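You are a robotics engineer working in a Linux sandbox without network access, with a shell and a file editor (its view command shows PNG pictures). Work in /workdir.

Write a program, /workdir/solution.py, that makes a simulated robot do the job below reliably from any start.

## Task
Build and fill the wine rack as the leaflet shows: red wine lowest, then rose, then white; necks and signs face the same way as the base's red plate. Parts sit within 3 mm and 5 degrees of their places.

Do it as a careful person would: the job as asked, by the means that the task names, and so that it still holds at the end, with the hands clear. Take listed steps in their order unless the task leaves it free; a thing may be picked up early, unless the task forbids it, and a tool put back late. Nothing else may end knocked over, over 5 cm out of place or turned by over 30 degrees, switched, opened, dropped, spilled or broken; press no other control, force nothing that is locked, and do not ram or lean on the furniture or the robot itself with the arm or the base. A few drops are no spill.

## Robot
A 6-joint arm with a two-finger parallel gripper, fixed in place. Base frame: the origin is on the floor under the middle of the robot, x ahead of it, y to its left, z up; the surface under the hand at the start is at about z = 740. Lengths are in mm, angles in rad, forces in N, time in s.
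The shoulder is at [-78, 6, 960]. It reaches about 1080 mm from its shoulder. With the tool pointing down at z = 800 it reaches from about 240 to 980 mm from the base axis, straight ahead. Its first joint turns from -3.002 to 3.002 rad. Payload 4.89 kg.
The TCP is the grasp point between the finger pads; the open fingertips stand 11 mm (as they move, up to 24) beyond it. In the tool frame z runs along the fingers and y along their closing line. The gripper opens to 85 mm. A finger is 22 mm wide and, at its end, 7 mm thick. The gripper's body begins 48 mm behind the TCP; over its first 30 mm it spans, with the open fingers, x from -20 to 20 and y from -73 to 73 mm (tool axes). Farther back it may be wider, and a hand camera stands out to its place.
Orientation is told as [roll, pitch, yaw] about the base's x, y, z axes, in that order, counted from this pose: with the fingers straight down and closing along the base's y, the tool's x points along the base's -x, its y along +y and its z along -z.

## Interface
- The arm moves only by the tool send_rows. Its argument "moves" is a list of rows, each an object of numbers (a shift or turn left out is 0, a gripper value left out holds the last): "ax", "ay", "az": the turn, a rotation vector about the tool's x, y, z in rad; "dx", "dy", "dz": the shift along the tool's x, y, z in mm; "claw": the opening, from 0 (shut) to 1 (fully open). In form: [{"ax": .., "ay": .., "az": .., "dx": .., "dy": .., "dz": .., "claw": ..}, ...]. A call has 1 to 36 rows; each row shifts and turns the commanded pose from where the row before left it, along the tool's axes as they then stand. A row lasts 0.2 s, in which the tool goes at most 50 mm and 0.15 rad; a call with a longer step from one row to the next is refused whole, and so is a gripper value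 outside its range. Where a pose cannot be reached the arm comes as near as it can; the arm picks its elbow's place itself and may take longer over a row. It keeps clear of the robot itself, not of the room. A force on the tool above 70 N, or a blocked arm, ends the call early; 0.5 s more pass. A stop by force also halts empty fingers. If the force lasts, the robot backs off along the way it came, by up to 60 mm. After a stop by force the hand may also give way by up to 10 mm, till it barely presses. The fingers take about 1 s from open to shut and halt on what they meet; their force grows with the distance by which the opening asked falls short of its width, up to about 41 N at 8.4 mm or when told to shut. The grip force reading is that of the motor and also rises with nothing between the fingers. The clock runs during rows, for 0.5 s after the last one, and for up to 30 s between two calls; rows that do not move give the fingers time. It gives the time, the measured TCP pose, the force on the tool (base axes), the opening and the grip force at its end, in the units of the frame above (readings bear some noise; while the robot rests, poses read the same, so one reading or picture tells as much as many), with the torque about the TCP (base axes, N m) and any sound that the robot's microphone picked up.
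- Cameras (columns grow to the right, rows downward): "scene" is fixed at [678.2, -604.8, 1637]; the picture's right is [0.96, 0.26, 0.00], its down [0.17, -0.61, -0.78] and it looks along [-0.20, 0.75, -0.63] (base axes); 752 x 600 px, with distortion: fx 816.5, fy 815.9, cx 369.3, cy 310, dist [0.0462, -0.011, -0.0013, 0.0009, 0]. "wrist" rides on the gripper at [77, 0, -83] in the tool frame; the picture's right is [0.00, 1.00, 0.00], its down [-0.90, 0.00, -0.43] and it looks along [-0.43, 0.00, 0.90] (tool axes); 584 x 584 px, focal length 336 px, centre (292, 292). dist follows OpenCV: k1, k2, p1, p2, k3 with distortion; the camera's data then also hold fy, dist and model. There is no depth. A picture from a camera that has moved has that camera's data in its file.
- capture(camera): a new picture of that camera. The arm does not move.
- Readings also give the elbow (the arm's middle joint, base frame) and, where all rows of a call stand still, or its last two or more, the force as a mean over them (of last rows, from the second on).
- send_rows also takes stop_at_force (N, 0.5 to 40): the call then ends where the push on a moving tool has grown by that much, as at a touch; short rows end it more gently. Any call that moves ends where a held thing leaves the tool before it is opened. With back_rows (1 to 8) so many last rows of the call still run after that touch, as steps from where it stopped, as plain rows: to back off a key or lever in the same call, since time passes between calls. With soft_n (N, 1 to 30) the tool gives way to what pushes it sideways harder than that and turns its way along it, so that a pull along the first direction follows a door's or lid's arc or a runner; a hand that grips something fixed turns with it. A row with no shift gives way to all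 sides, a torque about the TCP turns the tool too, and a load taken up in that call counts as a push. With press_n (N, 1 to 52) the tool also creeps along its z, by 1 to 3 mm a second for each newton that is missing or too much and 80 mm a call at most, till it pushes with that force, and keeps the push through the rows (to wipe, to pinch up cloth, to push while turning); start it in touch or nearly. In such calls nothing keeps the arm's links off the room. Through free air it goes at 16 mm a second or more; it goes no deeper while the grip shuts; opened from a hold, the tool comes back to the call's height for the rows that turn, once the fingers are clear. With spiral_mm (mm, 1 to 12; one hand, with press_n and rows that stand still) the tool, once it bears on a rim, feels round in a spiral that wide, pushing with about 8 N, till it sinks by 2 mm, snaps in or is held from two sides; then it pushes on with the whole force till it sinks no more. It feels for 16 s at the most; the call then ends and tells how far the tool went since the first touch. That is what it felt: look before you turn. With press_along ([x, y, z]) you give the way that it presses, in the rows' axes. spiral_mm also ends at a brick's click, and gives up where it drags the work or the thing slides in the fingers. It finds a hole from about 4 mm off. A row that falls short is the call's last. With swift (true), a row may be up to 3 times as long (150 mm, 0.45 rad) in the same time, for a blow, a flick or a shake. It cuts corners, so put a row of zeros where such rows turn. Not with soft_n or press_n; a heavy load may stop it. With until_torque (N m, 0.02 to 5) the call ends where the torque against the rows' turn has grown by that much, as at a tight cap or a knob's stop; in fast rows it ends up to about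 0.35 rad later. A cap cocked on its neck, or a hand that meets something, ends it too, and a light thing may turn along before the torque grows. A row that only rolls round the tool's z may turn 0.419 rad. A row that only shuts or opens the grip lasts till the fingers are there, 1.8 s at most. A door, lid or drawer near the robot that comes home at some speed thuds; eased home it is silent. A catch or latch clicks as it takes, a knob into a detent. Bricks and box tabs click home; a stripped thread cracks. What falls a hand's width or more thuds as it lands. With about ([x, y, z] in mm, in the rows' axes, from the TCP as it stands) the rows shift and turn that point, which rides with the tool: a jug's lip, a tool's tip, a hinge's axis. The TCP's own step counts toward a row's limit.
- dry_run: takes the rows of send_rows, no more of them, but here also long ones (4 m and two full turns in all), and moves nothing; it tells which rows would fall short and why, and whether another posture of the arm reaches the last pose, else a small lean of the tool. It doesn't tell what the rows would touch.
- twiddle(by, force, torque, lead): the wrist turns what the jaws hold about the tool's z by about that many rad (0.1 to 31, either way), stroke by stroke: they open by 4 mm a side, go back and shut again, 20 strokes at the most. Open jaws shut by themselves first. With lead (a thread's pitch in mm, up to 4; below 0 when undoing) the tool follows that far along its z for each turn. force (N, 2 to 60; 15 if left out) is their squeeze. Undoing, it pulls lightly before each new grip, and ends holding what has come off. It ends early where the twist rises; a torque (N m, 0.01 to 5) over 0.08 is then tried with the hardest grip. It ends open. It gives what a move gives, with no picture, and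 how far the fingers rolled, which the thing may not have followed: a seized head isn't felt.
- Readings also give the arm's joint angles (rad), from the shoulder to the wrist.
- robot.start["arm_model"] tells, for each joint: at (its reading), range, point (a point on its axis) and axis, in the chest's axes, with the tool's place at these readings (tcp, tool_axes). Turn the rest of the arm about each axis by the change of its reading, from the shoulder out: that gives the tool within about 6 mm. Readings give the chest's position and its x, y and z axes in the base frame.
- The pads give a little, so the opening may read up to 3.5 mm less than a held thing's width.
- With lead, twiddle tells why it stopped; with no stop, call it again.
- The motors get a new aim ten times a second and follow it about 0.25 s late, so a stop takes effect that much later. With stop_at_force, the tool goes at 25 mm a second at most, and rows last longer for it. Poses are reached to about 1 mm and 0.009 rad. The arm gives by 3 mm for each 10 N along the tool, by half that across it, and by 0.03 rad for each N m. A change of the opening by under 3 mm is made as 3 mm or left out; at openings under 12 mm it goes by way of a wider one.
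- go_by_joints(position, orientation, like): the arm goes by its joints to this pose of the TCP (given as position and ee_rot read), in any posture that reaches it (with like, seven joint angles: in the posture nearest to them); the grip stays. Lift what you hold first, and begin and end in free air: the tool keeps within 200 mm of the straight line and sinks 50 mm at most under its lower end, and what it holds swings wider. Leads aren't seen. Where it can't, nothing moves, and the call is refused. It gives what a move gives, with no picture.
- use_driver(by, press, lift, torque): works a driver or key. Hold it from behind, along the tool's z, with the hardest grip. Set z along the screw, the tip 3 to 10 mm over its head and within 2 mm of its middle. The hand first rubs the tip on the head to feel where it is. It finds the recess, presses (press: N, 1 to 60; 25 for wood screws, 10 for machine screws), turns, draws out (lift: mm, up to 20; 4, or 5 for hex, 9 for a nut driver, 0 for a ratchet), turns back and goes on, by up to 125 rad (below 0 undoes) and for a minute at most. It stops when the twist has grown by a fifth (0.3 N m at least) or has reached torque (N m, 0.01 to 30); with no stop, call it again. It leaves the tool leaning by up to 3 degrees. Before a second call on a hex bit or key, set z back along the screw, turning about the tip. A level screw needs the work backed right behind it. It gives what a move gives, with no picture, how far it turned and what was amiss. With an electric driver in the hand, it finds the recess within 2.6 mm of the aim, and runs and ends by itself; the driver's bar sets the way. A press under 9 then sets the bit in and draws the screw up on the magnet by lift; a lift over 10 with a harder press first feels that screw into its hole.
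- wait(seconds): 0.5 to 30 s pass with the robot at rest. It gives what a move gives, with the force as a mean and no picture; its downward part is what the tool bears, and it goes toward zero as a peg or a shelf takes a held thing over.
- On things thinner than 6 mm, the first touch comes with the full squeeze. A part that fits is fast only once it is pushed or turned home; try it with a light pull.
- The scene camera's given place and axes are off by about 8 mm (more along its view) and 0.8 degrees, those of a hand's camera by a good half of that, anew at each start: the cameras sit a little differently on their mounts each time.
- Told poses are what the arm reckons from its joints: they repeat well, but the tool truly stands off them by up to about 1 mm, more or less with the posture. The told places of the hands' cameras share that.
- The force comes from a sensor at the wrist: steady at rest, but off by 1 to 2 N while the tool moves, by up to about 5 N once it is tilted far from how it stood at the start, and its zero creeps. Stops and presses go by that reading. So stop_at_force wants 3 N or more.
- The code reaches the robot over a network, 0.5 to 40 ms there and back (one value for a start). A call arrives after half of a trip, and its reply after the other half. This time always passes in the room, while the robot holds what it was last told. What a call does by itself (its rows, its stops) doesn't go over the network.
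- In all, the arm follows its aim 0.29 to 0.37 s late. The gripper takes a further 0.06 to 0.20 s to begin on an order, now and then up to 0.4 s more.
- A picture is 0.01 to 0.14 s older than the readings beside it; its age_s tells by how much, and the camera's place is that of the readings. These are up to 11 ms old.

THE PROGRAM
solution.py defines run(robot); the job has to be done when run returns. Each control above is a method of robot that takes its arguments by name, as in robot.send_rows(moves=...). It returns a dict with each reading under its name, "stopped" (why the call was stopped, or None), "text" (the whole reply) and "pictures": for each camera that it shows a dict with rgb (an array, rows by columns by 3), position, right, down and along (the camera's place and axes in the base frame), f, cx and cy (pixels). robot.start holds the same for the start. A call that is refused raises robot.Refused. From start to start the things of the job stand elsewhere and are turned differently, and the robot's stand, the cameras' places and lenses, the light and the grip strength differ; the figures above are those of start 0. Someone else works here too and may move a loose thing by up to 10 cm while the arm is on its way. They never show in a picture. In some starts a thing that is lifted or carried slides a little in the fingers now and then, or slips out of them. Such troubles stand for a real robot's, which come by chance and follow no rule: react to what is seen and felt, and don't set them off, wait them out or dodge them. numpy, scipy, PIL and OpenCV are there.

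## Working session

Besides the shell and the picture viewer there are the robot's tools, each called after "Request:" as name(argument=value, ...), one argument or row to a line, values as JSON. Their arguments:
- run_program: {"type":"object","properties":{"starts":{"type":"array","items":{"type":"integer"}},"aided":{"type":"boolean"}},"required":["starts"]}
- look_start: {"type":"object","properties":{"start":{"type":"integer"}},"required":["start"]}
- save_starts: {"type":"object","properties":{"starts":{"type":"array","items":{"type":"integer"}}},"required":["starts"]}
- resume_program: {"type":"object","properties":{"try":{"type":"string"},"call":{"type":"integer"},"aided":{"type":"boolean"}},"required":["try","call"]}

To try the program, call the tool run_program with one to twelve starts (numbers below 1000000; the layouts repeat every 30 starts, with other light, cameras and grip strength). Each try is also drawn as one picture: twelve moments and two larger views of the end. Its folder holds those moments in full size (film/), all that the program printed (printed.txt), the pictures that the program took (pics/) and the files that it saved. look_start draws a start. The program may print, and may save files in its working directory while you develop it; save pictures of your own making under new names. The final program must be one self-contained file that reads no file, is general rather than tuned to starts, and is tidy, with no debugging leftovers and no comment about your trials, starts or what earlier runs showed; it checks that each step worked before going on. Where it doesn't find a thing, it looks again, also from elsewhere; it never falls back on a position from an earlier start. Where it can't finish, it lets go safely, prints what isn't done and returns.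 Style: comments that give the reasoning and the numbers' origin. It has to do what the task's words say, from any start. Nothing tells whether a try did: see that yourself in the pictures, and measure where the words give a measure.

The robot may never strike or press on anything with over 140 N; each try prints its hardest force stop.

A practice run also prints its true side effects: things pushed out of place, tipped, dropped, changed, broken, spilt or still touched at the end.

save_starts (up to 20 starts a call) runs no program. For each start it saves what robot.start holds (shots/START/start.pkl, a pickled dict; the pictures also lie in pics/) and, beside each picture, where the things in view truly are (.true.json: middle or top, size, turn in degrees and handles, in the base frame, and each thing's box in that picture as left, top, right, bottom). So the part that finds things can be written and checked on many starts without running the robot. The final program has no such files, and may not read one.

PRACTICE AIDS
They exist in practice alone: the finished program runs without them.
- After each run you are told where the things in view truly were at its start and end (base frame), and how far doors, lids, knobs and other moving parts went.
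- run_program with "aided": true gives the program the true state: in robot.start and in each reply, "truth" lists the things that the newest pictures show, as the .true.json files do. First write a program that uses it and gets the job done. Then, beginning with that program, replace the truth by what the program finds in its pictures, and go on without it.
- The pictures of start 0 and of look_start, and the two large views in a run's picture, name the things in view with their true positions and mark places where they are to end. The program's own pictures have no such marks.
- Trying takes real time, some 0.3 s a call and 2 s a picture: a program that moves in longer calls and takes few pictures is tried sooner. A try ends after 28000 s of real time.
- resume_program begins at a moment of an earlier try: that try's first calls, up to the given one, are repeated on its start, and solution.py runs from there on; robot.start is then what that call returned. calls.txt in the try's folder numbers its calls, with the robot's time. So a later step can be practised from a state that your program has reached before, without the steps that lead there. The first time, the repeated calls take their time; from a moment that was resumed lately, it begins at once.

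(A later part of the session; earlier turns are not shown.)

```bash
cd /workdir && cat src/50_find.py src/60_arm.py src/70_space.py
```

```text
# ---------------------------------------------------------------- finding the parts

# A tone is (log G/R, log G/B, log G) less the table's, which cancels the camera's
# cast and the light's strength. Each top face's tone, and its spread, as pictured:
TONES = {
    "base": ((-0.37, 0.29, 0.25), (0.08, 0.14, 0.35)),
    "oak rail": ((-0.38, 0.30, 0.15), (0.08, 0.14, 0.35)),
    "dark rail": ((-0.41, 0.12, -0.53), (0.11, 0.16, 0.42)),
    "side board": ((-0.22, 0.12, 0.68), (0.08, 0.10, 0.28)),
    "red sign": ((-0.82, -0.20, -0.62), (0.25, 0.10, 0.45)),
    "black sign": ((-0.13, -0.11, -0.62), (0.06, 0.08, 0.45)),
    "red wine": ((-1.25, -0.19, -0.70), (0.30, 0.10, 0.45)),
    "rose wine": ((-0.64, -0.27, 0.30), (0.14, 0.08, 0.30)),
    "white wine": ((-0.23, 0.80, 0.70), (0.08, 0.28, 0.30)),
    "leaflet": ((-0.16, -0.07, 0.50), (0.06, 0.07, 0.35)),
}
STOCK = {"base": 1, "oak rail": 3, "dark rail": 3, "side board": 6, "red sign": 1, "black sign": 1,
         "red wine": 2, "rose wine": 2, "white wine": 2, "leaflet": 1}


def raw_tones(view):
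    log = np.log(view.smooth + 3)  # the 3 keeps the grain of black pixels in bounds
    return np.dstack([log[..., 1] - log[..., 0], log[..., 1] - log[..., 2], log[..., 1]])


def greenish(view):
    """Wide patches of the table's green, under any colour cast."""
    tones = cv2.blur(raw_tones(view), (5, 5))
    green = (tones[..., :2].sum(2) > 0.2) & (tones[..., :2].min(2) > 0) & (tones[..., 2] > 3.7)
    return cv2.morphologyEx(green * view.free, cv2.MORPH_OPEN, np.ones((13, 13))) > 0


class Table:
    """The table top, as far as it has been seen: height, tone and outline."""

    def __init__(self, z):
        self.z, self.tone, self.samples = z, None, []
        self.outline(np.empty((0, 2)))

    def learn(self, view):
        green = greenish(view)[::6, ::6]
        if not green.any():
            return
        self.samples.append(raw_tones(view)[::6, ::6][green])
        self.tone = np.median(np.vstack(self.samples), 0)
        points = view.on_plane(np.argwhere(green)[:, ::-1] * 6, self.z)[:, :2]
        points = points[norm(points - view.eye[:2]) < 900]  # farther rays graze too flatly
        self.outline(np.vstack([points, self.hull]))

    def outline(self, points):
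        """Sets the outline, and a fence of half-planes round it and the robot's place: walls may stand beyond."""
        self.hull = cv2.convexHull(points.astype(np.float32))[:, 0] if len(points) else points
        angles = np.linspace(0, 2 * np.pi, 12, endpoint=False)
        ring = HUB[:2] + 480 * np.c_[np.cos(angles), np.sin(angles)]
        corners = cv2.approxPolyDP(cv2.convexHull(np.vstack([ring, self.hull]).astype(np.float32)), 8, True)[:, 0]
        inward = unit(np.roll(corners, -1, 0) - corners)[:, ::-1] * [-1, 1]
        inward *= np.sign(np.sum(inward * (HUB[:2] - corners), 1))[:, None]
        self.fence = inward, np.sum(inward * corners, 1)

    def inside(self, point):
        """How far a point lies within the outline."""
        return cv2.pointPolygonTest(self.hull, (float(point[0]), float(point[1])), True)

    def likeness(self, view, kind):
        """For each pixel, from 0 to 1, how well it matches a kind's tone (or the table's)."""
        raw = raw_tones(view)
        tones = raw - self.tone.astype(np.float32)
        grain = 1.2 * np.exp(-raw[..., 2])
        if kind == "table":  # shadows and the glow of wood nearby change its tone a little
            off = np.minimum(tones[..., 0], 0) ** 2 + 0.3 * (np.maximum(tones[..., 0], 0) ** 2 + tones[..., 1] ** 2)
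            return np.exp(-0.5 * off / (0.035 + grain) ** 2) * (tones[..., 2] > -1.3) * (tones[..., 2] < 0.6)
        tone, spread = np.array(TONES[kind], np.float32)
        match = np.exp(-0.5 * np.sum(((tones - tone) / spread) ** 2, -1))
        match = np.minimum(1.6 * match, 1)
        if kind == "leaflet":  # its drawings count as paper
            match = cv2.morphologyEx(match, cv2.MORPH_CLOSE, np.ones((21, 21)))
        return match


class Plan:
    """A grid over a part of the table, on which the views are laid over each other."""

    def __init__(self, table, views, low, high, cell=2.0):
        self.table, self.views, self.low, self.cell = table, views, np.asarray(low), cell
        self.places = np.dstack(np.meshgrid(np.arange(low[0], high[0], cell), np.arange(low[1], high[1], cell)))
        self.bare = [table.likeness(v, "table") * v.free for v in views]

    def layer(self, kind, height):
        """Where a level face of this kind's tone may lie at this height, from 0 to 1.

        Only a face at that very height shows in the same cell from every side;
        and nothing is in a cell through which some view sees the table.
        """
        total, count, bare = np.zeros((3,) + self.places.shape[:2], np.float32)
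        points = np.dstack([self.places, np.full(self.places.shape[:2], self.table.z + height)])
        for view, table in zip(self.views, self.bare):
            pixels = view.pixels(points)
            steep = ((view.eye[2] - points[..., 2]) / norm(view.eye - points)) ** 6  # least is hidden from above
            weight = view.sample(view.free, pixels) * steep
            total += weight * view.sample(self.table.likeness(view, kind), pixels)
            count += weight
            bare = np.maximum(bare, view.sample(table, pixels))
        return total / (count + 1e-3) * (1 - 0.7 * bare)

    def spots(self, layer, inner, outer, yaws, apart):
        """Places (score, x, y, yaw) where the layer is high at `inner` and low at `outer`.

        The probes come in groups, one for each side of the shape; each side must show.
        """
        pad = int(np.abs(outer).max() * 1.5 / self.cell) + 2
        padded = np.pad(layer, pad)
        centres = np.argwhere(cv2.blur(layer, (3, 3)) > 0.2)
        index = (centres + pad) @ [padded.shape[1], 1]
        best, best_yaw = np.zeros((2, len(centres)))
        for yaw in yaws:
            cells = np.round(np.array([inner, outer]) @ turn(EZ * yaw)[:2, :2].T / self.cell).astype(int)
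            values = padded.ravel()[index[:, None, None, None] + cells @ [1, padded.shape[1]]].mean(-1)
            sides = values[:, 0] - values[:, 1]
            score = (sides.mean(1) + sides.min(1)) / 2
            best_yaw[score > best] = yaw
            best = np.maximum(best, score)
        places, found = self.places[tuple(centres.T)], []
        while len(best) and best.max() > 0.08 and len(found) < 12:
            k = best.argmax()
            found.append((best[k], *places[k], best_yaw[k]))
            off = (places - places[k]) @ turn(EZ * best_yaw[k])[:2, :2]
            best[(np.abs(off) < apart).all(1)] = 0
        return found


def box_probes(a, b, inset=4.0, count=9):
    """Probes just inside and just outside the four sides of a rectangle of half sizes a and b."""
    share = np.linspace(-1, 1, count)
    rings = []
    for step in (-inset, inset + 1):
        long = np.c_[share * (a - inset), np.full(count, b + step)]
        short = np.c_[np.full(count, a + step), share * (b - inset)]
        rings.append([long, -long, short, -short])
    return np.array(rings)


def guesses(plan, kind):
    """Scored guesses at things of a kind that stand upright."""
    thing = Thing(kind, np.eye(4))
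    if thing.is_bottle:
        ring = np.linspace(0, 2 * np.pi, 16, endpoint=False).reshape(4, 4)
        ring = np.dstack([np.cos(ring), np.sin(ring)])
        height, probes, yaws, apart = BOTTLE_LENGTH, (ring * (CAP_R - 5), ring * (CAP_R + 6)), [0.0], 40
    elif kind == "leaflet":  # only its lower edge lies on the table; the rest hides what is behind
        edge = np.c_[np.linspace(-200, 200, 15), np.zeros(15)].reshape(3, 5, 2)
        ends = np.c_[np.full(5, thing.high[0]), np.linspace(-15, 5, 5)]
        flip = [-1, 1]
        probes = ([*edge + [0, -14], ends - [12, 0], (ends - [12, 0]) * flip],
                  [*edge + [0, -36], ends + [22, 0], (ends + [22, 0]) * flip])
        height, yaws, apart = 0.0, np.radians(np.arange(0, 360, 3)), 100
    else:
        height = {"base": PLATE, "oak rail": 31.0, "dark rail": 40.0}.get(kind, thing.high[2])  # mean heights
        probes, yaws, apart = box_probes(*thing.high[:2]), np.radians(np.arange(0, 180, 2)), thing.high[:2] * 0.8 + 6
    found = []
    for score, x, y, yaw in plan.spots(plan.layer(kind, height), *probes, yaws, apart):
        pose = level_frame(x, y, plan.table.z, yaw)
        found.append((score, Thing(kind, pose @ frame((0, -25, 0)) if kind == "leaflet" else pose)))
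    return found


def overlap(a, b):
    core = apply(a.pose, a.low + (a.high - a.low) * np.array(
        list(itertools.product(np.linspace(0.05, 0.95, 19), (0.2, 0.5, 0.8), (0.1, 0.4)))))
    return (b.distance(core) < -1).mean() > 0.08


def needed_support(thing):
    """A bar shows over 0.7 of its edges in the right place, under 0.4 in a wrong one; glass and paper fewer."""
    return 0.35 if thing.is_bottle or thing.kind == "leaflet" else 0.55


def find(table, views, wanted, known, low, high, lens=None):
    """Finds things of the wanted kinds (a count for each) between two corners of the table."""
    fine, coarse = Plan(table, views, low, high), Plan(table, views, low, high, 4.0)
    tries = [guess for kind in wanted if wanted[kind] > 0
             for guess in guesses(coarse if kind in ("base", "leaflet") else fine, kind)]
    tries = [thing for score, thing in sorted(tries, key=lambda guess: -guess[0])
             if score > 0.25 and table.inside(thing.pose[:3, 3]) > 0]
    found = []
    for _ in range(3):  # where the best guess fails the check, the next best gets its turn
        new = []
        for thing in tries:
            if (sum(t.kind == thing.kind for t in found + new) < wanted[thing.kind]
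                    and not any(overlap(thing, t) or overlap(t, thing) for t in known + found + new)):
                new.append(thing)
        if not new:
            break
        tries = [t for t in tries if t not in new]
        refine([[t] for t in found + new], views, known + found + new, ON_TABLE, lens=lens, widths=(3, 2, 1.2, 1))
        found += [t for t in new if support(t, views, known + found + new)[0] > needed_support(t)]
    return found


def face_marks(table, thing, views, others):
    """How strongly the -y and the +y face show the red plate or the lettering (1 is the threshold).

    None stands for a face that no view shows well enough.
    """
    is_base = thing.kind == "base"
    x, z = np.meshgrid(np.arange(-54.0, 55, 1.5), (6.0, 9.0, 12.0) if is_base else np.arange(9, thing.high[2] - 4, 2))
    marks = []
    for side in (-1, 1):
        points = apply(thing.pose, np.dstack([x, np.full(x.shape, side * thing.high[1]), z]))
        normal, values = side * thing.pose[:3, 1], []
        for view in views:
            toward = view.eye - points.mean((0, 1))
            if normal @ unit(toward) * view.f / norm(toward) < 0.25:  # pixels for each mm up the face
                continue
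            rows = view.sees(points.reshape(-1, 3), [t for t in others if t is not thing], 2).reshape(x.shape).all(1)
            if rows.mean() < 0.65:
                continue
            tones = view.sample(raw_tones(view), view.pixels(points[rows])) - table.tone
            if is_base:  # wood and table have about 0 in this measure, the plate about 0.9
                values.append(-np.median(tones[..., :2].sum(-1)) / 0.4)
            else:  # letters ripple the brightness along their line
                values.append((tones[..., 2] - cv2.blur(tones[..., 2], (9, 1))).std(1).max() / 0.075)
        marks.append(float(np.median(values)) if values else None)
    return marks


# ---------------------------------------------------------------- moving the arm

ROW = np.array([46.0, 0.138])  # a row's shift and turn, a little under the limits of 50 mm and 0.15 rad
MAX_ROWS = 36


class Setback(Exception):
    """A step went wrong in a way that another try may mend."""


def eased(poses, pace):
    """Runs of row poses along a path, each of which starts and ends slowly and fits a call."""
    steps = np.array([gap(a, b) for a, b in zip(poses, poses[1:])])
    length = np.r_[0, np.cumsum((steps / ROW).max(1) + 1e-6)] / pace
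    count = int(np.ceil(length[-1] / (MAX_ROWS - 4)))
    rows = np.arange(np.ceil(length[-1] / count) + 2)
    speed = np.minimum(np.minimum(rows + 1, len(rows) - rows), 3)
    runs = []
    for k in range(count):
        marks = np.interp((k + np.cumsum(speed) / speed.sum()) * length[-1] / count, length, range(len(poses)))
        before = np.minimum(marks.astype(int), len(poses) - 2)
        runs.append([blend(poses[i], poses[i + 1], mark - i) for i, mark in zip(before, marks)])
    return runs


class Arm:
    """Turns poses into rows. Rows are relative, so each call starts from the measured pose."""

    def __init__(self, robot):
        self.robot, self.reading = robot, robot.start

    @property
    def pose(self):
        return frame(self.reading["position"], Rotation.from_euler("xyz", self.reading["ee_rot"]).as_matrix() @ DOWN)

    @property
    def opening(self):
        return float(np.clip(self.reading["gripper_width"], 0, MAX_OPENING))

    @property
    def force(self):
        return np.array(self.reading["contact_force"])

    def send(self, poses, opening=None, **options):
        """One call through these poses; returns why it was stopped, or None."""
        rows = []
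        for a, b in zip([self.pose] + poses, poses):
            step = inverse(a) @ b
            rows.append(dict(zip(("dx", "dy", "dz", "ax", "ay", "az"),
                                 map(float, [*step[:3, 3], *turn_of(step[:3, :3])]))))
        if opening is not None:
            rows[0]["claw"] = opening / MAX_OPENING
        self.reading = self.robot.send_rows(moves=rows, **options)
        return self.reading["stopped"]

    def follow(self, legs, opening=None, pace=1.0):
        """Goes along legs (lists of poses) through free air, slowing down between them."""
        calls, last = [[]], self.pose
        for leg in legs:
            for run in eased([last] + leg, pace):
                if len(calls[-1]) + len(run) >= MAX_ROWS:
                    calls.append([])
                calls[-1] += run
            last = leg[-1]
        calls[-1].append(last)  # a still row, so that a picture finds the arm at rest
        for poses in calls:
            stopped, opening = self.send(poses, opening), None
            if stopped:
                raise Setback(f"the arm was stopped: {stopped}")
        if gap(self.pose, last)[0] > 8:
            raise Setback("the arm fell short of its aim")

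    def line(self, goal, opening=None, pace=0.6):
        self.follow([[goal]], opening, pace)

    def feel(self, goal, step=5.0, force=5.0):
        """Goes straight toward the goal till something resists; returns why it stopped, or None."""
        start = self.pose
        shift, angle = gap(start, goal)
        count = int(np.clip(np.ceil(max(shift / step, angle / 0.03)), 1, MAX_ROWS))
        return self.send([blend(start, goal, (k + 1) / count) for k in range(count)], stop_at_force=force)

    def grip(self, opening):
        """Drives the fingers; the second row covers the gripper's delay of up to 0.6 s."""
        self.send([self.pose] * 2, opening)

    def look(self, lens):
        return View(self.robot.capture(camera="wrist")["pictures"]["wrist"], self.opening, lens)


# ---------------------------------------------------------------- keeping clear

CAMERA_BOXES = [((60, -20, -124), (98, 20, -82)), ((35, -12, -128), (62, 12, -100))]  # with its bracket
# Least distances to other things: they grow with the doubt about each shape.
PAD_GAP, HAND_GAP, ARM_GAP, TRAVEL_GAP = 1.5, 4.0, 10.0, 20.0


def box_points(low, high, pitch):
    axes = [np.linspace(a, b, int(np.ceil((b - a) / pitch)) + 1) for a, b in zip(low, high)]
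    return np.array(list(itertools.product(*axes)))


@functools.lru_cache(maxsize=None)
def hand_points(opening):
    """Points of the hand, closer together than a part is thick, and the gap that each needs."""
    points = np.vstack([box_points(low, high, 15) for low, high in [*hand_boxes(opening), *CAMERA_BOXES]])
    return points, np.where(points[:, 2] > fingertip(opening) - 39, PAD_GAP, HAND_GAP)


@functools.lru_cache(maxsize=None)
def load_points(kind):
    """Points on a held thing, in its own axes."""
    thing = Thing(kind, np.eye(4))
    if not thing.is_bottle:
        return box_points(thing.low, thing.high, 16)
    z, angle = np.meshgrid(np.linspace(0, BOTTLE_LENGTH, 12), np.linspace(0, 2 * np.pi, 8, endpoint=False))
    radius = np.interp(z, *BOTTLE_SIDE.T)
    return np.dstack([radius * np.cos(angle), radius * np.sin(angle), z]).reshape(-1, 3)


def arm_balls(q):
    """The tool's pose, and balls (centre, radius) that cover the links, as side views show them."""
    tool, elbow, end, first, second = arm_points(q)
    aside, ahead, axis = unit(first - end), unit(second - first), tool[:3, 2]
    links = [(HUB + 138 * aside, elbow + 138 * aside, 54, 11), (elbow - 20 * aside, elbow + 160 * aside, 62, 4),
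             (elbow, end, 43, 12), (end - 25 * aside, first, 42, 6), (first - 25 * ahead, second, 42, 5),
             (second - 25 * axis, tool[:3, 3] - 112 * axis, 40, 7)]
    return tool, np.vstack([np.c_[np.linspace(a, b, count), np.full(count, radius)] for a, b, radius, count in links])


LONG_LINKS = 26  # the first balls, up to the forearm's end: the hand itself can run into these


def straight(pose, by, pitch=22.0):
    """Joint angles along a straight shift, or None where it is out of reach."""
    path = []
    for share in np.linspace(0, 1, int(norm(by) / pitch) + 2):
        q = joints_for(shifted(pose, share * by))
        if q is None or (path and np.abs(q - path[-1]).max() > 0.5):
            return None
        path.append(q)
    return path


class Sweep:
    """The room that hand, arm and load take along a path of joint angles.

    `load` is a held thing with its pose in the tool frame. Distances are told
    beyond the gaps above, and only up to FAR.
    """
    FAR = 25.0

    def __init__(self, path, opening, load=None):
        tools, self.balls = map(np.array, zip(*map(arm_balls, path)))
        local, gaps = hand_points(round(opening))
        if load is not None:
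            held = apply(load[1], load_points(load[0].kind))
            local, gaps = np.vstack([local, held]), np.r_[gaps, np.zeros(len(held))]
        self.hand = local @ tools[:, :3, :3].transpose(0, 2, 1) + tools[:, None, :3, 3]
        self.points = np.concatenate([self.hand, self.balls[..., :3]], 1).reshape(-1, 3)
        self.gaps = np.tile(np.r_[gaps, self.balls[0, :, 3] + ARM_GAP], len(path))
        self.lowest = self.points[:, 2] - self.gaps

    def to_room(self, table):
        """Distance to the table, the walls and the arm's own long links."""
        links = self.balls[:, None, :LONG_LINKS]
        own = (norm(self.hand[:, ::13, None] - links[..., :3]) - links[..., 3]).min() - ARM_GAP
        inward, offsets = table.fence
        walls = ((self.points[:, :2] @ inward.T - offsets).min(1) - self.gaps).min() + 30  # they stand 50 mm off or more
        return min(self.FAR, own, walls, self.lowest.min() - table.z)

    def to(self, thing):
        middle, size = thing.middle, (thing.high - thing.low) / 2
        near = self.lowest < middle[2] + np.abs(thing.pose[2, :3]) @ size + self.FAR
        points, gaps = self.points[near], self.gaps[near]
        near = norm(points - middle) - gaps < norm(size) + self.FAR
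        return min(self.FAR, (thing.distance(points[near]) - gaps[near]).min()) if near.any() else self.FAR


class Space:
    """Ways for the arm past what stands on the table."""

    def __init__(self, table, things):
        self.table, self.things = table, things

    def room(self, path, opening, load=None, floor=0.0):
        """The least distance to anything; the hand and its load also keep `floor` above the table."""
        sweep = Sweep(path, opening, load)
        least = min(sweep.to_room(self.table), sweep.hand[..., 2].min() - self.table.z - floor)
        return min([least] + [sweep.to(thing) for thing in self.things])

    def exits(self, pose, opening, load, floor):
        """Ways from a pose straight up (or up and inward, where reach runs out) into free air."""
        here = joints_for(pose)
        if here is None:
            return []
        allowed = min(0.0, self.room([here], opening, load)) - 1
        inward = -unit((pose[:3, 3] - HUB) * [1, 1, 0])
        ways, path = [], [here]
        for _ in range(10):
            if self.room(path[-1:], opening, load, floor) >= TRAVEL_GAP:
                ways.append(path)
            for step in (40 * EZ, 35 * EZ + 25 * inward, 25 * EZ + 45 * inward):
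                more = straight(pose, step)
                if more and self.room(more, opening, load) >= allowed:
                    pose, path = shifted(pose, step), path + more[1:]
                    break
            else:
                break
        return ways

    def route(self, start, goal, opening, load=None, floors=(0.0,)):
        """Legs of poses from start to goal: up, across by the joints, and down. None if there is no way."""
        for floor in floors:
            pairs = itertools.product(self.exits(start, opening, load, floor), self.exits(goal, opening, load, floor))
            for up, down in sorted(pairs, key=lambda pair: len(pair[0]) ** 2 + len(pair[1]) ** 2):
                # These joint steps move no point of the hand by much over 30 mm.
                count = int(np.abs((down[-1] - up[-1]) / [0.04, 0.04, 0.06, 0.1, 0.1, 0.15]).max()) + 2
                across = list(np.linspace(up[-1], down[-1], count))
                if all(self.room(across[k::3], opening, load, floor) >= TRAVEL_GAP - 1 for k in range(min(3, count))):
                    return [[arm_points(q)[0] for q in leg[1:]] for leg in (up, across, down[::-1]) if len(leg) > 1]
        return None
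```

```bash
cd /workdir && cat src/80_look.py src/85_plan.py
```

```text
# ---------------------------------------------------------------- looking round

TABLE_Z = 740.0  # as the task gives it
UNSEEN = 290.0  # before the survey, the hand keeps above the leaflet's height
# The survey's rings round the arm's first axis: radius, the hand's turn and its outward lean.
# The turns differ so that the camera's mount can be fitted; the lean shows the far side.
RINGS = [(440, 1.4, 0.0), (590, -0.9, 0.0), (790, 2.5, 0.0), (720, 0.0, 0.25)]
SIGHT = unit(np.array([-0.17, 0, 1.0]))  # through the middle of the picture's free part, in tool axes
SPINS = np.radians(np.arange(0, 360, 30))
FACED = ("base", "red sign", "black sign")  # these have a front, which is their -y
HALF_TURN = frame(axes=turn(EZ * np.pi))


def camera_pose(eye, axes):
    return frame(eye - axes @ MOUNT[:3, 3], axes)


def effort(a, b):
    """Roughly how many rows it takes from one set of joint angles to another."""
    return norm((a - b) * [14, 14, 10, 7, 7, 7])


class Scout:
    """Keeps the model of the table true to what the camera sees."""

    def __init__(self, robot):
        self.arm, self.lens, self.table = Arm(robot), Lens(), Table(TABLE_Z)
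        self.things = []
        self.space = Space(self.table, self.things)
        self.built = {}  # each part in the rack, with its place in the base's axes
        self.load = None  # the held part, with its pose in the tool frame
        self.table.learn(View(robot.start["pictures"]["wrist"], self.arm.opening, self.lens))

    @property
    def base(self):
        return next((t for t in self.things if t.kind == "base"), None)

    @property
    def rack(self):
        return [self.base, *self.built]

    def missing(self):
        have = [t.kind for t in self.things] + ([self.load[0].kind] if self.load else [])
        return {kind: count - have.count(kind) for kind, count in STOCK.items() if count > have.count(kind)}

    def look(self):
        view = self.arm.look(self.lens)
        if self.load:
            self.load[0].pose = view.tool @ self.load[1]
        return view

    def travel(self, goal, opening=None, floors=(BOTTLE_LENGTH, 0.0)):
        """Goes to a pose, if there is a way: over the bottles' height if it can, in case one was moved."""
        legs = self.space.route(self.arm.pose, goal, opening or self.arm.opening, self.load, floors)
        if legs:
            self.arm.follow(legs, opening, 0.8 if self.load else 1.0)
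        return bool(legs)

    def snapshot(self, pose, floors=(BOTTLE_LENGTH, 0.0)):
        """A picture of the table from a pose, in a list that is empty if there is no way there."""
        if not self.travel(pose, None if self.load else MAX_OPENING, floors):
            return []
        view = self.look()
        if self.load:
            view.mask(self.load[0].corners())
        return [view]

    def survey(self, phase):
        """Pictures of the whole table from 510 mm above it and 210 mm apart, the nearest first."""
        todo, views = [], []
        for radius, spin, lean in RINGS:
            for angle in np.arange(-2.8 + phase * 210 / radius, 2.8, 210 / radius):
                eye = np.array([HUB[0] + radius * np.cos(angle), radius * np.sin(angle), TABLE_Z + 510])
                pose = camera_pose(eye, turn(EZ * (angle + spin)) @ turn(-EY * lean) @ DOWN)
                todo += [(eye, pose, joints_for(pose))] if joints_for(pose) is not None else []
        while True:
            here = joints_for(self.arm.pose)
            todo.sort(key=lambda item: effort(item[2], here))
            for k, (eye, pose, _) in enumerate(todo):
                new = self.snapshot(pose, (UNSEEN,)) if self.table.inside(eye) > -40 else []
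                if new:
                    views += new
                    self.table.learn(new[0])
                    del todo[k]
                    break
            else:
                return views

    def view_of(self, target, offset):
        """A picture of a point from about this offset; nearer to the arm's foot where reach runs out."""
        here = joints_for(self.arm.pose)
        for back in range(0, 400, 50):
            eye = target + offset - back * unit((target + offset - HUB) * [1, 1, 0])
            sight, options = unit(target - eye), []
            for spin in SPINS:
                axes = turn(EZ * spin) @ DOWN
                tilt = unit(np.cross(axes @ SIGHT, sight)) * np.arccos(np.clip(axes @ SIGHT @ sight, -1, 1))
                pose = camera_pose(eye, turn(tilt) @ axes)
                q = joints_for(pose)
                if q is not None and strain(q) == 0:
                    options.append((effort(q, here), pose))
            for _, pose in sorted(options, key=lambda option: option[0])[:4]:
                views = self.snapshot(pose)
                if views:
                    return views
        return []

    def register(self, views, low, high, lens=None):
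        """Forgets the loose things that the views show to be gone, and finds those that are missing."""
        for thing in [t for t in self.things if t not in self.built and not (self.built and t is self.base)]:
            near = np.all((thing.middle[:2] > low + 60) & (thing.middle[:2] < high - 60))
            if near and thing.kind != "leaflet" and support(thing, views, self.things)[1] > 60:
                if not self.locate([thing], views):
                    self.things.remove(thing)
        found = find(self.table, views, self.missing(), self.things, low, high, lens)
        self.things += found
        for thing in found:
            thing.faced = thing.kind not in FACED or self.face(thing, views)

    def take_stock(self):
        """Surveys the table; once more, from other places, if something is missing."""
        for phase in (0.0, 0.5):
            views = self.survey(phase)
            fresh = self.lens.doubt > 3 and len(views) > 2
            if fresh:
                calibrate_by_features(self.lens, views)
                self.lens.doubt = 3.0
                for view in views:
                    view.mask_hand()
            self.register(views, self.table.hull.min(0), self.table.hull.max(0), self.lens if fresh else None)
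            if not self.missing():
                return

    def search(self, place):
        """Looks round a place where something has changed, and then everywhere if need be."""
        centre, views = np.r_[place[:2], self.table.z + 30], []
        for angle in bearing(centre) + np.arange(5) * 0.4 * np.pi:
            views += self.view_of(centre, np.array([120 * np.cos(angle), 120 * np.sin(angle), 430]))
        self.register(views, centre[:2] - 280, centre[:2] + 280)
        if self.missing():
            self.take_stock()

    def locate(self, group, views, spread=ON_TABLE):
        """Fits a rigid group anew; leaves it as it was, and says so, if it isn't there."""
        before = [t.pose for t in group]
        refine([group], views, self.things, spread, widths=(4, 2.5, 1.5, 1))
        shares = np.array([support(t, views, self.things) for t in group])
        share = shares[:, 0] @ shares[:, 1] / max(shares[:, 1].sum(), 1)
        print("   locate", group[0].kind, len(group), round(share, 2), shares[:, 1].sum(), np.round(gap(before[0], group[0].pose), 3))  #DEV
        if share > needed_support(group[-1]):
            return True
        for thing, pose in zip(group, before):
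            thing.pose = pose
        return False

    def face(self, thing, views, last_resort=False):
        """Turns the model so that its front has the red plate or the lettering, if the views show which."""
        front, back = face_marks(self.table, thing, views, self.things)
        print("   marks", thing.kind, front, back)  #DEV
        if last_resort and (front is None) != (back is None):  # a blank face tells where the other is
            front, back = (2 - back, back) if front is None else (front, 2 - front)
        if max(front or 0, back or 0) < 1:
            return False
        if (back or 0) > (front or 0):
            thing.pose = thing.pose @ HALF_TURN
        return True

    def ensure_faced(self, thing):
        """Looks at a thing's long sides, the nearer first, till its front is known."""
        views = []
        toward = thing.pose[:3, 1] * np.sign(thing.pose[:3, 1] @ (HUB - thing.middle))
        for out, up in ((170, 240), (-170, 240), (110, 260), (-110, 260)):
            if not thing.faced:
                views += self.view_of(thing.middle + np.sign(out) * thing.high[1] * toward, out * toward + up * EZ)
                if not self.locate([thing], views):
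                    raise Setback(f"the {thing.kind} is not where it was", thing.middle)
                thing.faced = self.face(thing, views)
        thing.faced = thing.faced or self.face(thing, views, last_resort=True)
        if not thing.faced:
            raise Setback(f"the front of the {thing.kind} does not show", thing.middle)


# ---------------------------------------------------------------- the leaflet

LEVEL_PITCH, RAIL_Z, BOARD_Z, BOTTLE_Z = 78.0, 24.0, 48.0, 72.0  # from the notches' and cradles' depths
BOTTLE_FOOT_Y = 102.0  # measured in the leaflet's drawing from above


def leaflet_steps(base):
    """The kinds of part in their order, each with its place in the base's axes (front is -y).

    Of two like parts the farther goes first, so that the hand need not reach over the other.
    """
    far = 1.0 if base.pose[:3, 0] @ (base.middle - HUB) > 0 else -1.0
    steps = []
    for level, wine in enumerate(WINES):
        z = level * LEVEL_PITCH
        steps += [("oak rail", level_frame(0, RAIL_Y, z + RAIL_Z, 0)),
                  ("dark rail", level_frame(0, -RAIL_Y, z + RAIL_Z, 0))]
        steps += [(wine, frame((side * CRADLE_X, BOTTLE_FOOT_Y, z + BOTTLE_Z), turn(EX * np.pi / 2)))
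                  for side in (far, -far)]
        steps += [("side board", level_frame(side * BOARD_X, 0, z + BOARD_Z, np.pi / 2)) for side in (far, -far)]
    top = len(WINES) * LEVEL_PITCH + RAIL_Z
    return steps + [("black sign", level_frame(0, RAIL_Y, top, 0)), ("red sign", level_frame(0, -RAIL_Y, top, 0))]


# ---------------------------------------------------------------- grasps

BACK = 85.0  # the empty hand comes in from this far along its fingers
LEAVE = 45.0  # and draws back this far after letting go
HOVER = 34.0  # a part is measured this high over its place; the deepest joint overlaps by 20 mm
# The tool's pose in the part's axes as the hand comes in, and once the pads have squared the part.
Grasp = collections.namedtuple("Grasp", "cost pose held opening width")


def pinch(cost, centre, axes, opening, width, roll=0.0):
    """A grasp with the pads' working middle, 12 mm beyond the TCP, at this point."""
    rolled = turn(EX * roll) @ axes
    return Grasp(cost, frame(centre - 12 * rolled[:, 2], rolled), frame(centre - 12 * axes[:, 2], axes), opening, width)


def bar_grasps(thing):
    """Across the thickness, from above, with the camera toward -x: it sees about 95 mm along a held bar."""
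    if "sign" in thing.kind:  # a sign has no notch on top, so its end must show
        places = [(-30, 0), (-48, 1), (-66, 3), (48, 6)][:3]
    elif thing.kind == "side board":
        places = [(0, 0), (-25, 1), (12, 1)]
    else:  # a rail is full height only between its cradles and beside its notches
        places = [(0, 0), (-70, 4)]
    # Beyond the reach of the upright hand it leans over the bar, which then tips into the pads.
    styles = [(10, 29, 0, 0), (4, 23, 0, 2.5)] + [
        (7, (THICK + 24 * np.sin(roll)) / np.cos(roll) + 9, side * roll, 4 + 10 * roll)
        for roll in np.radians([12, 22, 32, 40]) for side in (-1, 1)]
    for (x, extra), lean, (deep, opening, roll, odd) in itertools.product(
            places, np.radians([0, 15, -15, 30, -30, 45, -45]), styles):
        if roll == 0 or abs(lean) < 0.3:
            grasp = pinch(extra + odd + 4 * abs(lean), np.array([x, 0, thing.high[2] - deep]),
                          turn(EY * lean) @ DOWN, opening, THICK, roll)
            yield grasp
            if "sign" in thing.kind:
                yield grasp._replace(pose=HALF_TURN @ grasp.pose, held=HALF_TURN @ grasp.held)


def body_grasps():
    """Across a bottle's body near its centre of weight, at an angle to its axis.

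    The steeper the angle, the higher the grasp must be for the palm to pass the shoulder.
    The camera is on the side where the bottle slants away from it.
    """
    for angle, z, cost in [(90, 80, 0), (76, 84, 0.2), (62, 88, 0.4), (53, 96, 1.2), (45, 100, 2), (104, 76, 0.5), (118, 72, 1)]:
        for side in (0, 1):
            if angle <= 90 if side == 0 else angle >= 90:
                axes = turn(-EY * np.radians(angle)) @ DOWN @ turn(EZ * np.pi * side)
                yield pinch(cost, z * EZ + 9 * axes[:, 2], axes, 74, 2 * BOTTLE_R)


def cap_grasps():
    """Only to move a standing bottle, whose weight then hangs below the pads."""
    for angle in np.radians([0, 15, 30, 45]):
        yield pinch(3 * angle, 166 * EZ, turn(-EY * angle) @ DOWN, 50, 2 * CAP_R)


def cleat_grasps():
    """On a cleat of the base, with the fingertips 3 mm over its plate."""
    for y, lean in itertools.product((0, 25, -25), np.radians([0, 20, -20])):
        for axes in (turn(EZ * yaw) @ turn(EY * lean) @ DOWN for yaw in (np.pi / 2, -np.pi / 2)):
            yield pinch(abs(y) / 25 + 4 * abs(lean), np.array([BOARD_X, y, PLATE + 15 + 10 * abs(lean)]), axes, 30, THICK)


def grasps(thing):
    found = body_grasps() if thing.is_bottle else cleat_grasps() if thing.kind == "base" else bar_grasps(thing)
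    return sorted(found, key=lambda grasp: grasp.cost)


def alike(thing):
    """The turns about its own z that leave a part as it was."""
    if thing.is_bottle:
        return [frame(axes=turn(EZ * angle)) for angle in np.radians(np.arange(0, 360, 12))]
    return [np.eye(4)] if "sign" in thing.kind else [np.eye(4), HALF_TURN]


def backed(tool, by):
    return shifted(tool, -by * tool[:3, 2])


def release_opening(width):
    return width + 11


# ---------------------------------------------------------------- choosing the next move

# A stretch of a move: its cost, the loose things in its way, and the room that it needs.
Leg = collections.namedtuple("Leg", "cost blockers sweep")
NO_LEG = Leg(np.inf, [], None)
# A part's move to a goal pose; `place` is set if that is in the rack.
Move = collections.namedtuple("Move", "cost part grasp goal place legs", defaults=(None,) * 4 + ((),))
NO_MOVE = Move(np.inf)
DETOUR = 9.0  # the cost of an extra move, on the scale on which a 15 degree lean costs 1


class Planner(Scout):
    """Chooses what to move next, by which grasp, and where to."""

    def __init__(self, robot):
        super().__init__(robot)
        self.shunned = []  # tool poses that were tried and failed
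        self.in_reach = {}  # parts that the full rack leaves within reach, with the pose checked

    @property
    def fixed(self):
        return self.rack + [t for t in self.things if t.kind == "leaflet"]

    @property
    def loose(self):
        fixed = self.fixed
        return [t for t in self.things if t not in fixed]

    def leg(self, tool, back, opening, part, fixed, loose, margin=0.0):
        """The cost of coming to a tool pose along the fingers and leaving it upward, or the reverse."""
        if tool[2, 2] > 0.02 or any(gap(tool, other) < (8, 0) and gap(tool, other)[1] < 0.1 for other in self.shunned):
            return NO_LEG
        along = straight(tool, -back * tool[:3, 2])
        up = along and straight(tool, HOVER * EZ)
        if not up:
            return NO_LEG
        path = along + up[1:]
        sweep = Sweep(path, opening)
        room = sweep.to_room(self.table)
        for thing in fixed:
            room = room if room < margin or thing is part else min(room, sweep.to(thing))
        if room < margin:
            return NO_LEG
        rooms = {thing: sweep.to(thing) for thing in loose if thing is not part}
        blockers = [thing for thing in rooms if rooms[thing] < 0]
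        room = min([room] + [r for r in rooms.values() if r >= 0])
        return Leg(max(0, 9 - room) / 3 + max(map(strain, path)) + DETOUR * len(blockers), blockers, sweep)

    def best_put(self, part, goal, held, width, fixed, loose):
        """The best leg to set a part at the goal, and the turn of the part that it takes."""
        best = (NO_LEG, None)
        for spin in alike(part):
            tool = goal @ spin @ held
            level = 4 * abs(tool[2, 1])  # a level grip lets go evenly
            if level < best[0].cost:
                leg = self.leg(tool, LEAVE, release_opening(width), part, fixed, loose)
                if leg.cost + level < best[0].cost:
                    best = (leg._replace(cost=leg.cost + level), spin)
        return best

    def best_pick(self, part, grasp, fixed, loose, margin=0.0):
        """The best leg to take a part by a grasp, and that grasp as turned for it."""
        best = (NO_LEG, None)
        for spin in alike(part):
            tool = part.pose @ spin @ grasp.pose
            level = 4 * abs(tool[2, 1]) * part.is_bottle
            if level < best[0].cost:
                leg = self.leg(tool, BACK, grasp.opening, part, fixed, loose, margin)
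                if leg.cost + level < best[0].cost:
                    best = (leg._replace(cost=leg.cost + level), grasp._replace(pose=spin @ grasp.pose, held=spin @ grasp.held))
        return best

    def best_move(self, parts, goal, options, picks=None):
        """The cheapest move of one of the parts to the goal; `picks` keeps results for further goals."""
        best, fixed, loose, picks = NO_MOVE, self.fixed, self.loose, {} if picks is None else picks
        for (k, grasp), part in itertools.product(enumerate(options), parts):
            bias = grasp.cost + (2.0 if part in self.in_reach else 0.0)  # use up first what the rack would shut off
            if bias >= best.cost:
                continue
            if (k, part) not in picks:
                picks[k, part] = self.best_pick(part, grasp, fixed, loose)
            pick, turned = picks[k, part]
            if bias + pick.cost < best.cost:
                put, _ = self.best_put(part, goal, grasp.held, grasp.width, fixed, loose)
                there = [t for t in loose if t is not part and t.distance(apply(goal, load_points(part.kind))).min() < 3]
                cost = bias + pick.cost + put.cost + DETOUR * len(there)
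                if cost < best.cost:
                    best = Move(cost, part, turned, goal, None, (pick, put._replace(blockers=put.blockers + there)))
        return best

    def can_take(self, part, options, rack, margin=5.0):
        """Whether a part can be taken at all with the rack built so far."""
        fixed = rack + [t for t in self.things if t.kind == "leaflet"]
        return any(self.leg(part.pose @ spin @ grasp.pose, BACK, grasp.opening, part, fixed, [], margin).cost < 4
                   for grasp in options for spin in alike(part)[::2 if part.is_bottle else 1])

    def rack_after(self, steps):
        return self.rack + [Thing(kind, self.base.pose @ place) for kind, place in steps]

    def free_spots(self, part, lying):
        """Poses on the table for a part, the roomiest and handiest first."""
        low, cell = self.table.hull.min(0), 10.0
        grid = np.dstack(np.meshgrid(*[np.arange(a, b, cell) for a, b in zip(low, self.table.hull.max(0))], indexing="ij"))
        points = np.dstack([grid, np.full(grid.shape[:2], self.table.z + 15)])
        inside = np.array([self.table.inside(p) for p in grid.reshape(-1, 2)]).reshape(grid.shape[:2])
        clear = np.min([inside - (40 if lying else 10)] + [t.distance(points) - (45 if t is self.base else 0)
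                                                          for t in self.things if t is not part], 0)
        rest = frame((-BOTTLE_LENGTH / 2, 0, BOTTLE_R), turn(EY * np.pi / 2)) if lying else np.eye(4)
        yaws = [0.0] if part.is_bottle and not lying else np.radians(np.arange(0, 360 if lying or "sign" in part.kind else 180, 30))
        centres = grid[::3, ::3].reshape(-1, 2)
        reach = norm(centres - HUB[:2])
        scored = []
        for yaw in yaws:
            pose = level_frame(0, 0, self.table.z, yaw) @ rest
            cells = np.round((centres[:, None] + apply(pose, load_points(part.kind))[:, :2] - low) / cell).astype(int)
            room = clear[tuple(np.clip(cells, 0, np.array(clear.shape) - 1).transpose(2, 0, 1))].min(1)
            score = np.where((room > 24) & (reach > 380) & (reach < 900), np.minimum(room, 90) - 0.15 * np.abs(reach - 620), -np.inf)
            for _ in range(12 if len(yaws) > 1 else 40):
                k = score.argmax()
                if score[k] > -np.inf:
                    scored.append((score[k], shifted(pose, [*centres[k], 0])))
                    score[norm(centres - centres[k]) < 65] = -np.inf
        return [pose for _, pose in sorted(scored, key=lambda item: -item[0])]

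    def move_aside(self, part, options, good, lying=False):
        """A move of the part to a free spot of which `good` approves."""
        best, picks, tried = NO_MOVE, {}, 0
        for spot in self.free_spots(part, lying):
            move = self.best_move([part], spot, options, picks)
            if all(pick.cost == np.inf for pick, _ in picks.values()):
                break
            if move.cost < best.cost - 1 and good(Thing(part.kind, spot)):
                best = move
            tried += best.cost < np.inf
            if tried > 12 or (tried and not best.legs[1].blockers):
                break
        return best

    def stow(self, part, steps, sweeps=()):
        """A move of the part to where it is out of these sweeps' way and stays within reach."""
        full = self.rack_after(steps)
        handy = [grasp for grasp in grasps(part) if grasp.cost < 2.5]

        def good(thing):
            return all(sweep.to(thing) > 10 for sweep in sweeps) and self.can_take(thing, handy, full, 10)

        by_cap = part.is_bottle and part.upright
        return self.move_aside(part, list(cap_grasps()) if by_cap else grasps(part), good, part.is_bottle and not by_cap)

    def bottle_detour(self, parts, goal, steps):
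        """A standing bottle may not allow the grasp that its place needs: lay it down, or stand it elsewhere."""
        fixed, loose, options = self.fixed, self.loose, grasps(parts[0])
        finals = sorted(((grasp.cost + self.best_put(parts[0], goal, grasp.held, grasp.width, fixed, loose)[0].cost, grasp)
                         for grasp in options), key=lambda item: item[0])
        if finals[0][0] == np.inf:
            return NO_MOVE
        handy = [grasp for cost, grasp in finals if cost < finals[0][0] + 3]
        moves = [NO_MOVE]
        for part in [t for t in parts if t.upright]:
            others = [t for t in loose if t is not part]

            def takes(thing, among):
                return any(self.best_pick(thing, grasp, fixed + others, [], 3)[0].cost < 3 for grasp in among)

            laid = self.move_aside(part, options, lambda thing: takes(thing, handy), lying=True)
            moves.append(laid._replace(cost=laid.cost + DETOUR + finals[0][0]))
            if laid.cost > DETOUR:
                stood = self.move_aside(part, list(cap_grasps()), lambda thing: takes(thing, options))
                moves.append(stood._replace(cost=stood.cost + 2 * DETOUR + finals[0][0]))
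        return min(moves, key=lambda move: move.cost)

    def base_move(self, steps):
        """The shortest drag of the base that brings all its places within reach; None if they are."""
        base, loose = self.base, self.loose
        upper = [(Thing(kind, np.eye(4)), place) for kind, place in steps[-8:] if kind not in WINES]
        leaflet = [t for t in self.things if t.kind == "leaflet"]

        def serves(pose):
            return all(any(grasp.cost + self.best_put(part, pose @ place, grasp.held, grasp.width, leaflet, [])[0].cost < 5
                           for grasp in grasps(part) if grasp.cost < 4) for part, place in upper[::-1])

        if serves(base.pose):
            return None
        best = NO_MOVE
        for angle in bearing(base.middle) + np.pi + np.radians([0, 20, -20, 40, -40, 60, -60]):
            way = np.array([np.cos(angle), np.sin(angle), 0])
            far = next((d for d in range(25, 351, 25) if serves(shifted(base.pose, d * way))), None)
            if far is None or min(map(self.table.inside, base.corners() + far * way)) < 20:
                continue
            track = Track(np.vstack([apply(base.pose, load_points("base")) + d * way for d in range(25, far + 1, 25)]))
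            if any(track.to(t) < 0 for t in leaflet):
                continue
            blockers = [t for t in loose if track.to(t) < 0]
            goal = shifted(base.pose, far * way)
            for grasp in grasps(base):
                if far / 50 + DETOUR * len(blockers) + grasp.cost >= best.cost:
                    break
                pick, turned = self.best_pick(base, grasp, leaflet, loose)
                put = self.leg(goal @ turned.held, LEAVE, grasp.opening, base, leaflet, loose) if turned else NO_LEG
                cost = far / 50 + DETOUR * len(blockers) + grasp.cost + pick.cost + put.cost
                if cost < best.cost:
                    best = Move(cost, base, turned, goal, None, (pick, put, Leg(0, blockers, track)))
        return best

    def endangered(self, steps):
        """A later part that the next step would put out of reach, if there is one."""
        for part in self.loose:
            if part in self.in_reach and gap(self.in_reach[part], part.pose)[0] < 5:
                continue
            self.in_reach.pop(part, None)
            options = (list(cap_grasps()) if part.is_bottle and part.upright else []) + grasps(part)
            last = max([k for k, step in enumerate(steps) if step[0] == part.kind], default=0)
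            if self.can_take(part, options, self.rack_after(steps[:last])):
                self.in_reach[part] = part.pose
            elif (part.kind != steps[0][0] and not self.can_take(part, options, self.rack_after(steps[:1]))
                  and self.can_take(part, options, self.rack, 0)):
                yield part

    def next_move(self, steps):
        """The next move toward the first of these steps, which may be one that only prepares it."""
        kind, place = steps[0]
        move = None if self.built else self.base_move(steps)
        if move is None or move.cost == np.inf:
            early = (self.stow(part, steps) for part in list(self.endangered(steps)))
            move = next((move for move in early if move.cost < np.inf), None)
        if move is None:
            goal = self.base.pose @ place
            parts = [t for t in self.loose if t.kind == kind]
            parts = [t for t in parts if self.base.distance(t.middle * [1, 1, 0] + self.base.middle * EZ) < 10] or parts
            move = self.best_move(parts, goal, grasps(parts[0]))._replace(place=place)
            if parts[0].is_bottle and move.cost > DETOUR + 2:
                move = min(move, self.bottle_detour(parts, goal, steps), key=lambda move: move.cost)
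        sweeps = []
        for _ in range(4):
            blockers = [thing for leg in move.legs for thing in leg.blockers]
            if not blockers:
                return move
            sweeps += [leg.sweep for leg in move.legs]
            move = self.stow(blockers[0], steps, sweeps)
        return NO_MOVE


class Track:
    """The room that the base needs as it is dragged, with 10 mm to spare."""

    def __init__(self, points):
        self.points = points

    def to(self, thing):
        return thing.distance(self.points).min() - 10
```

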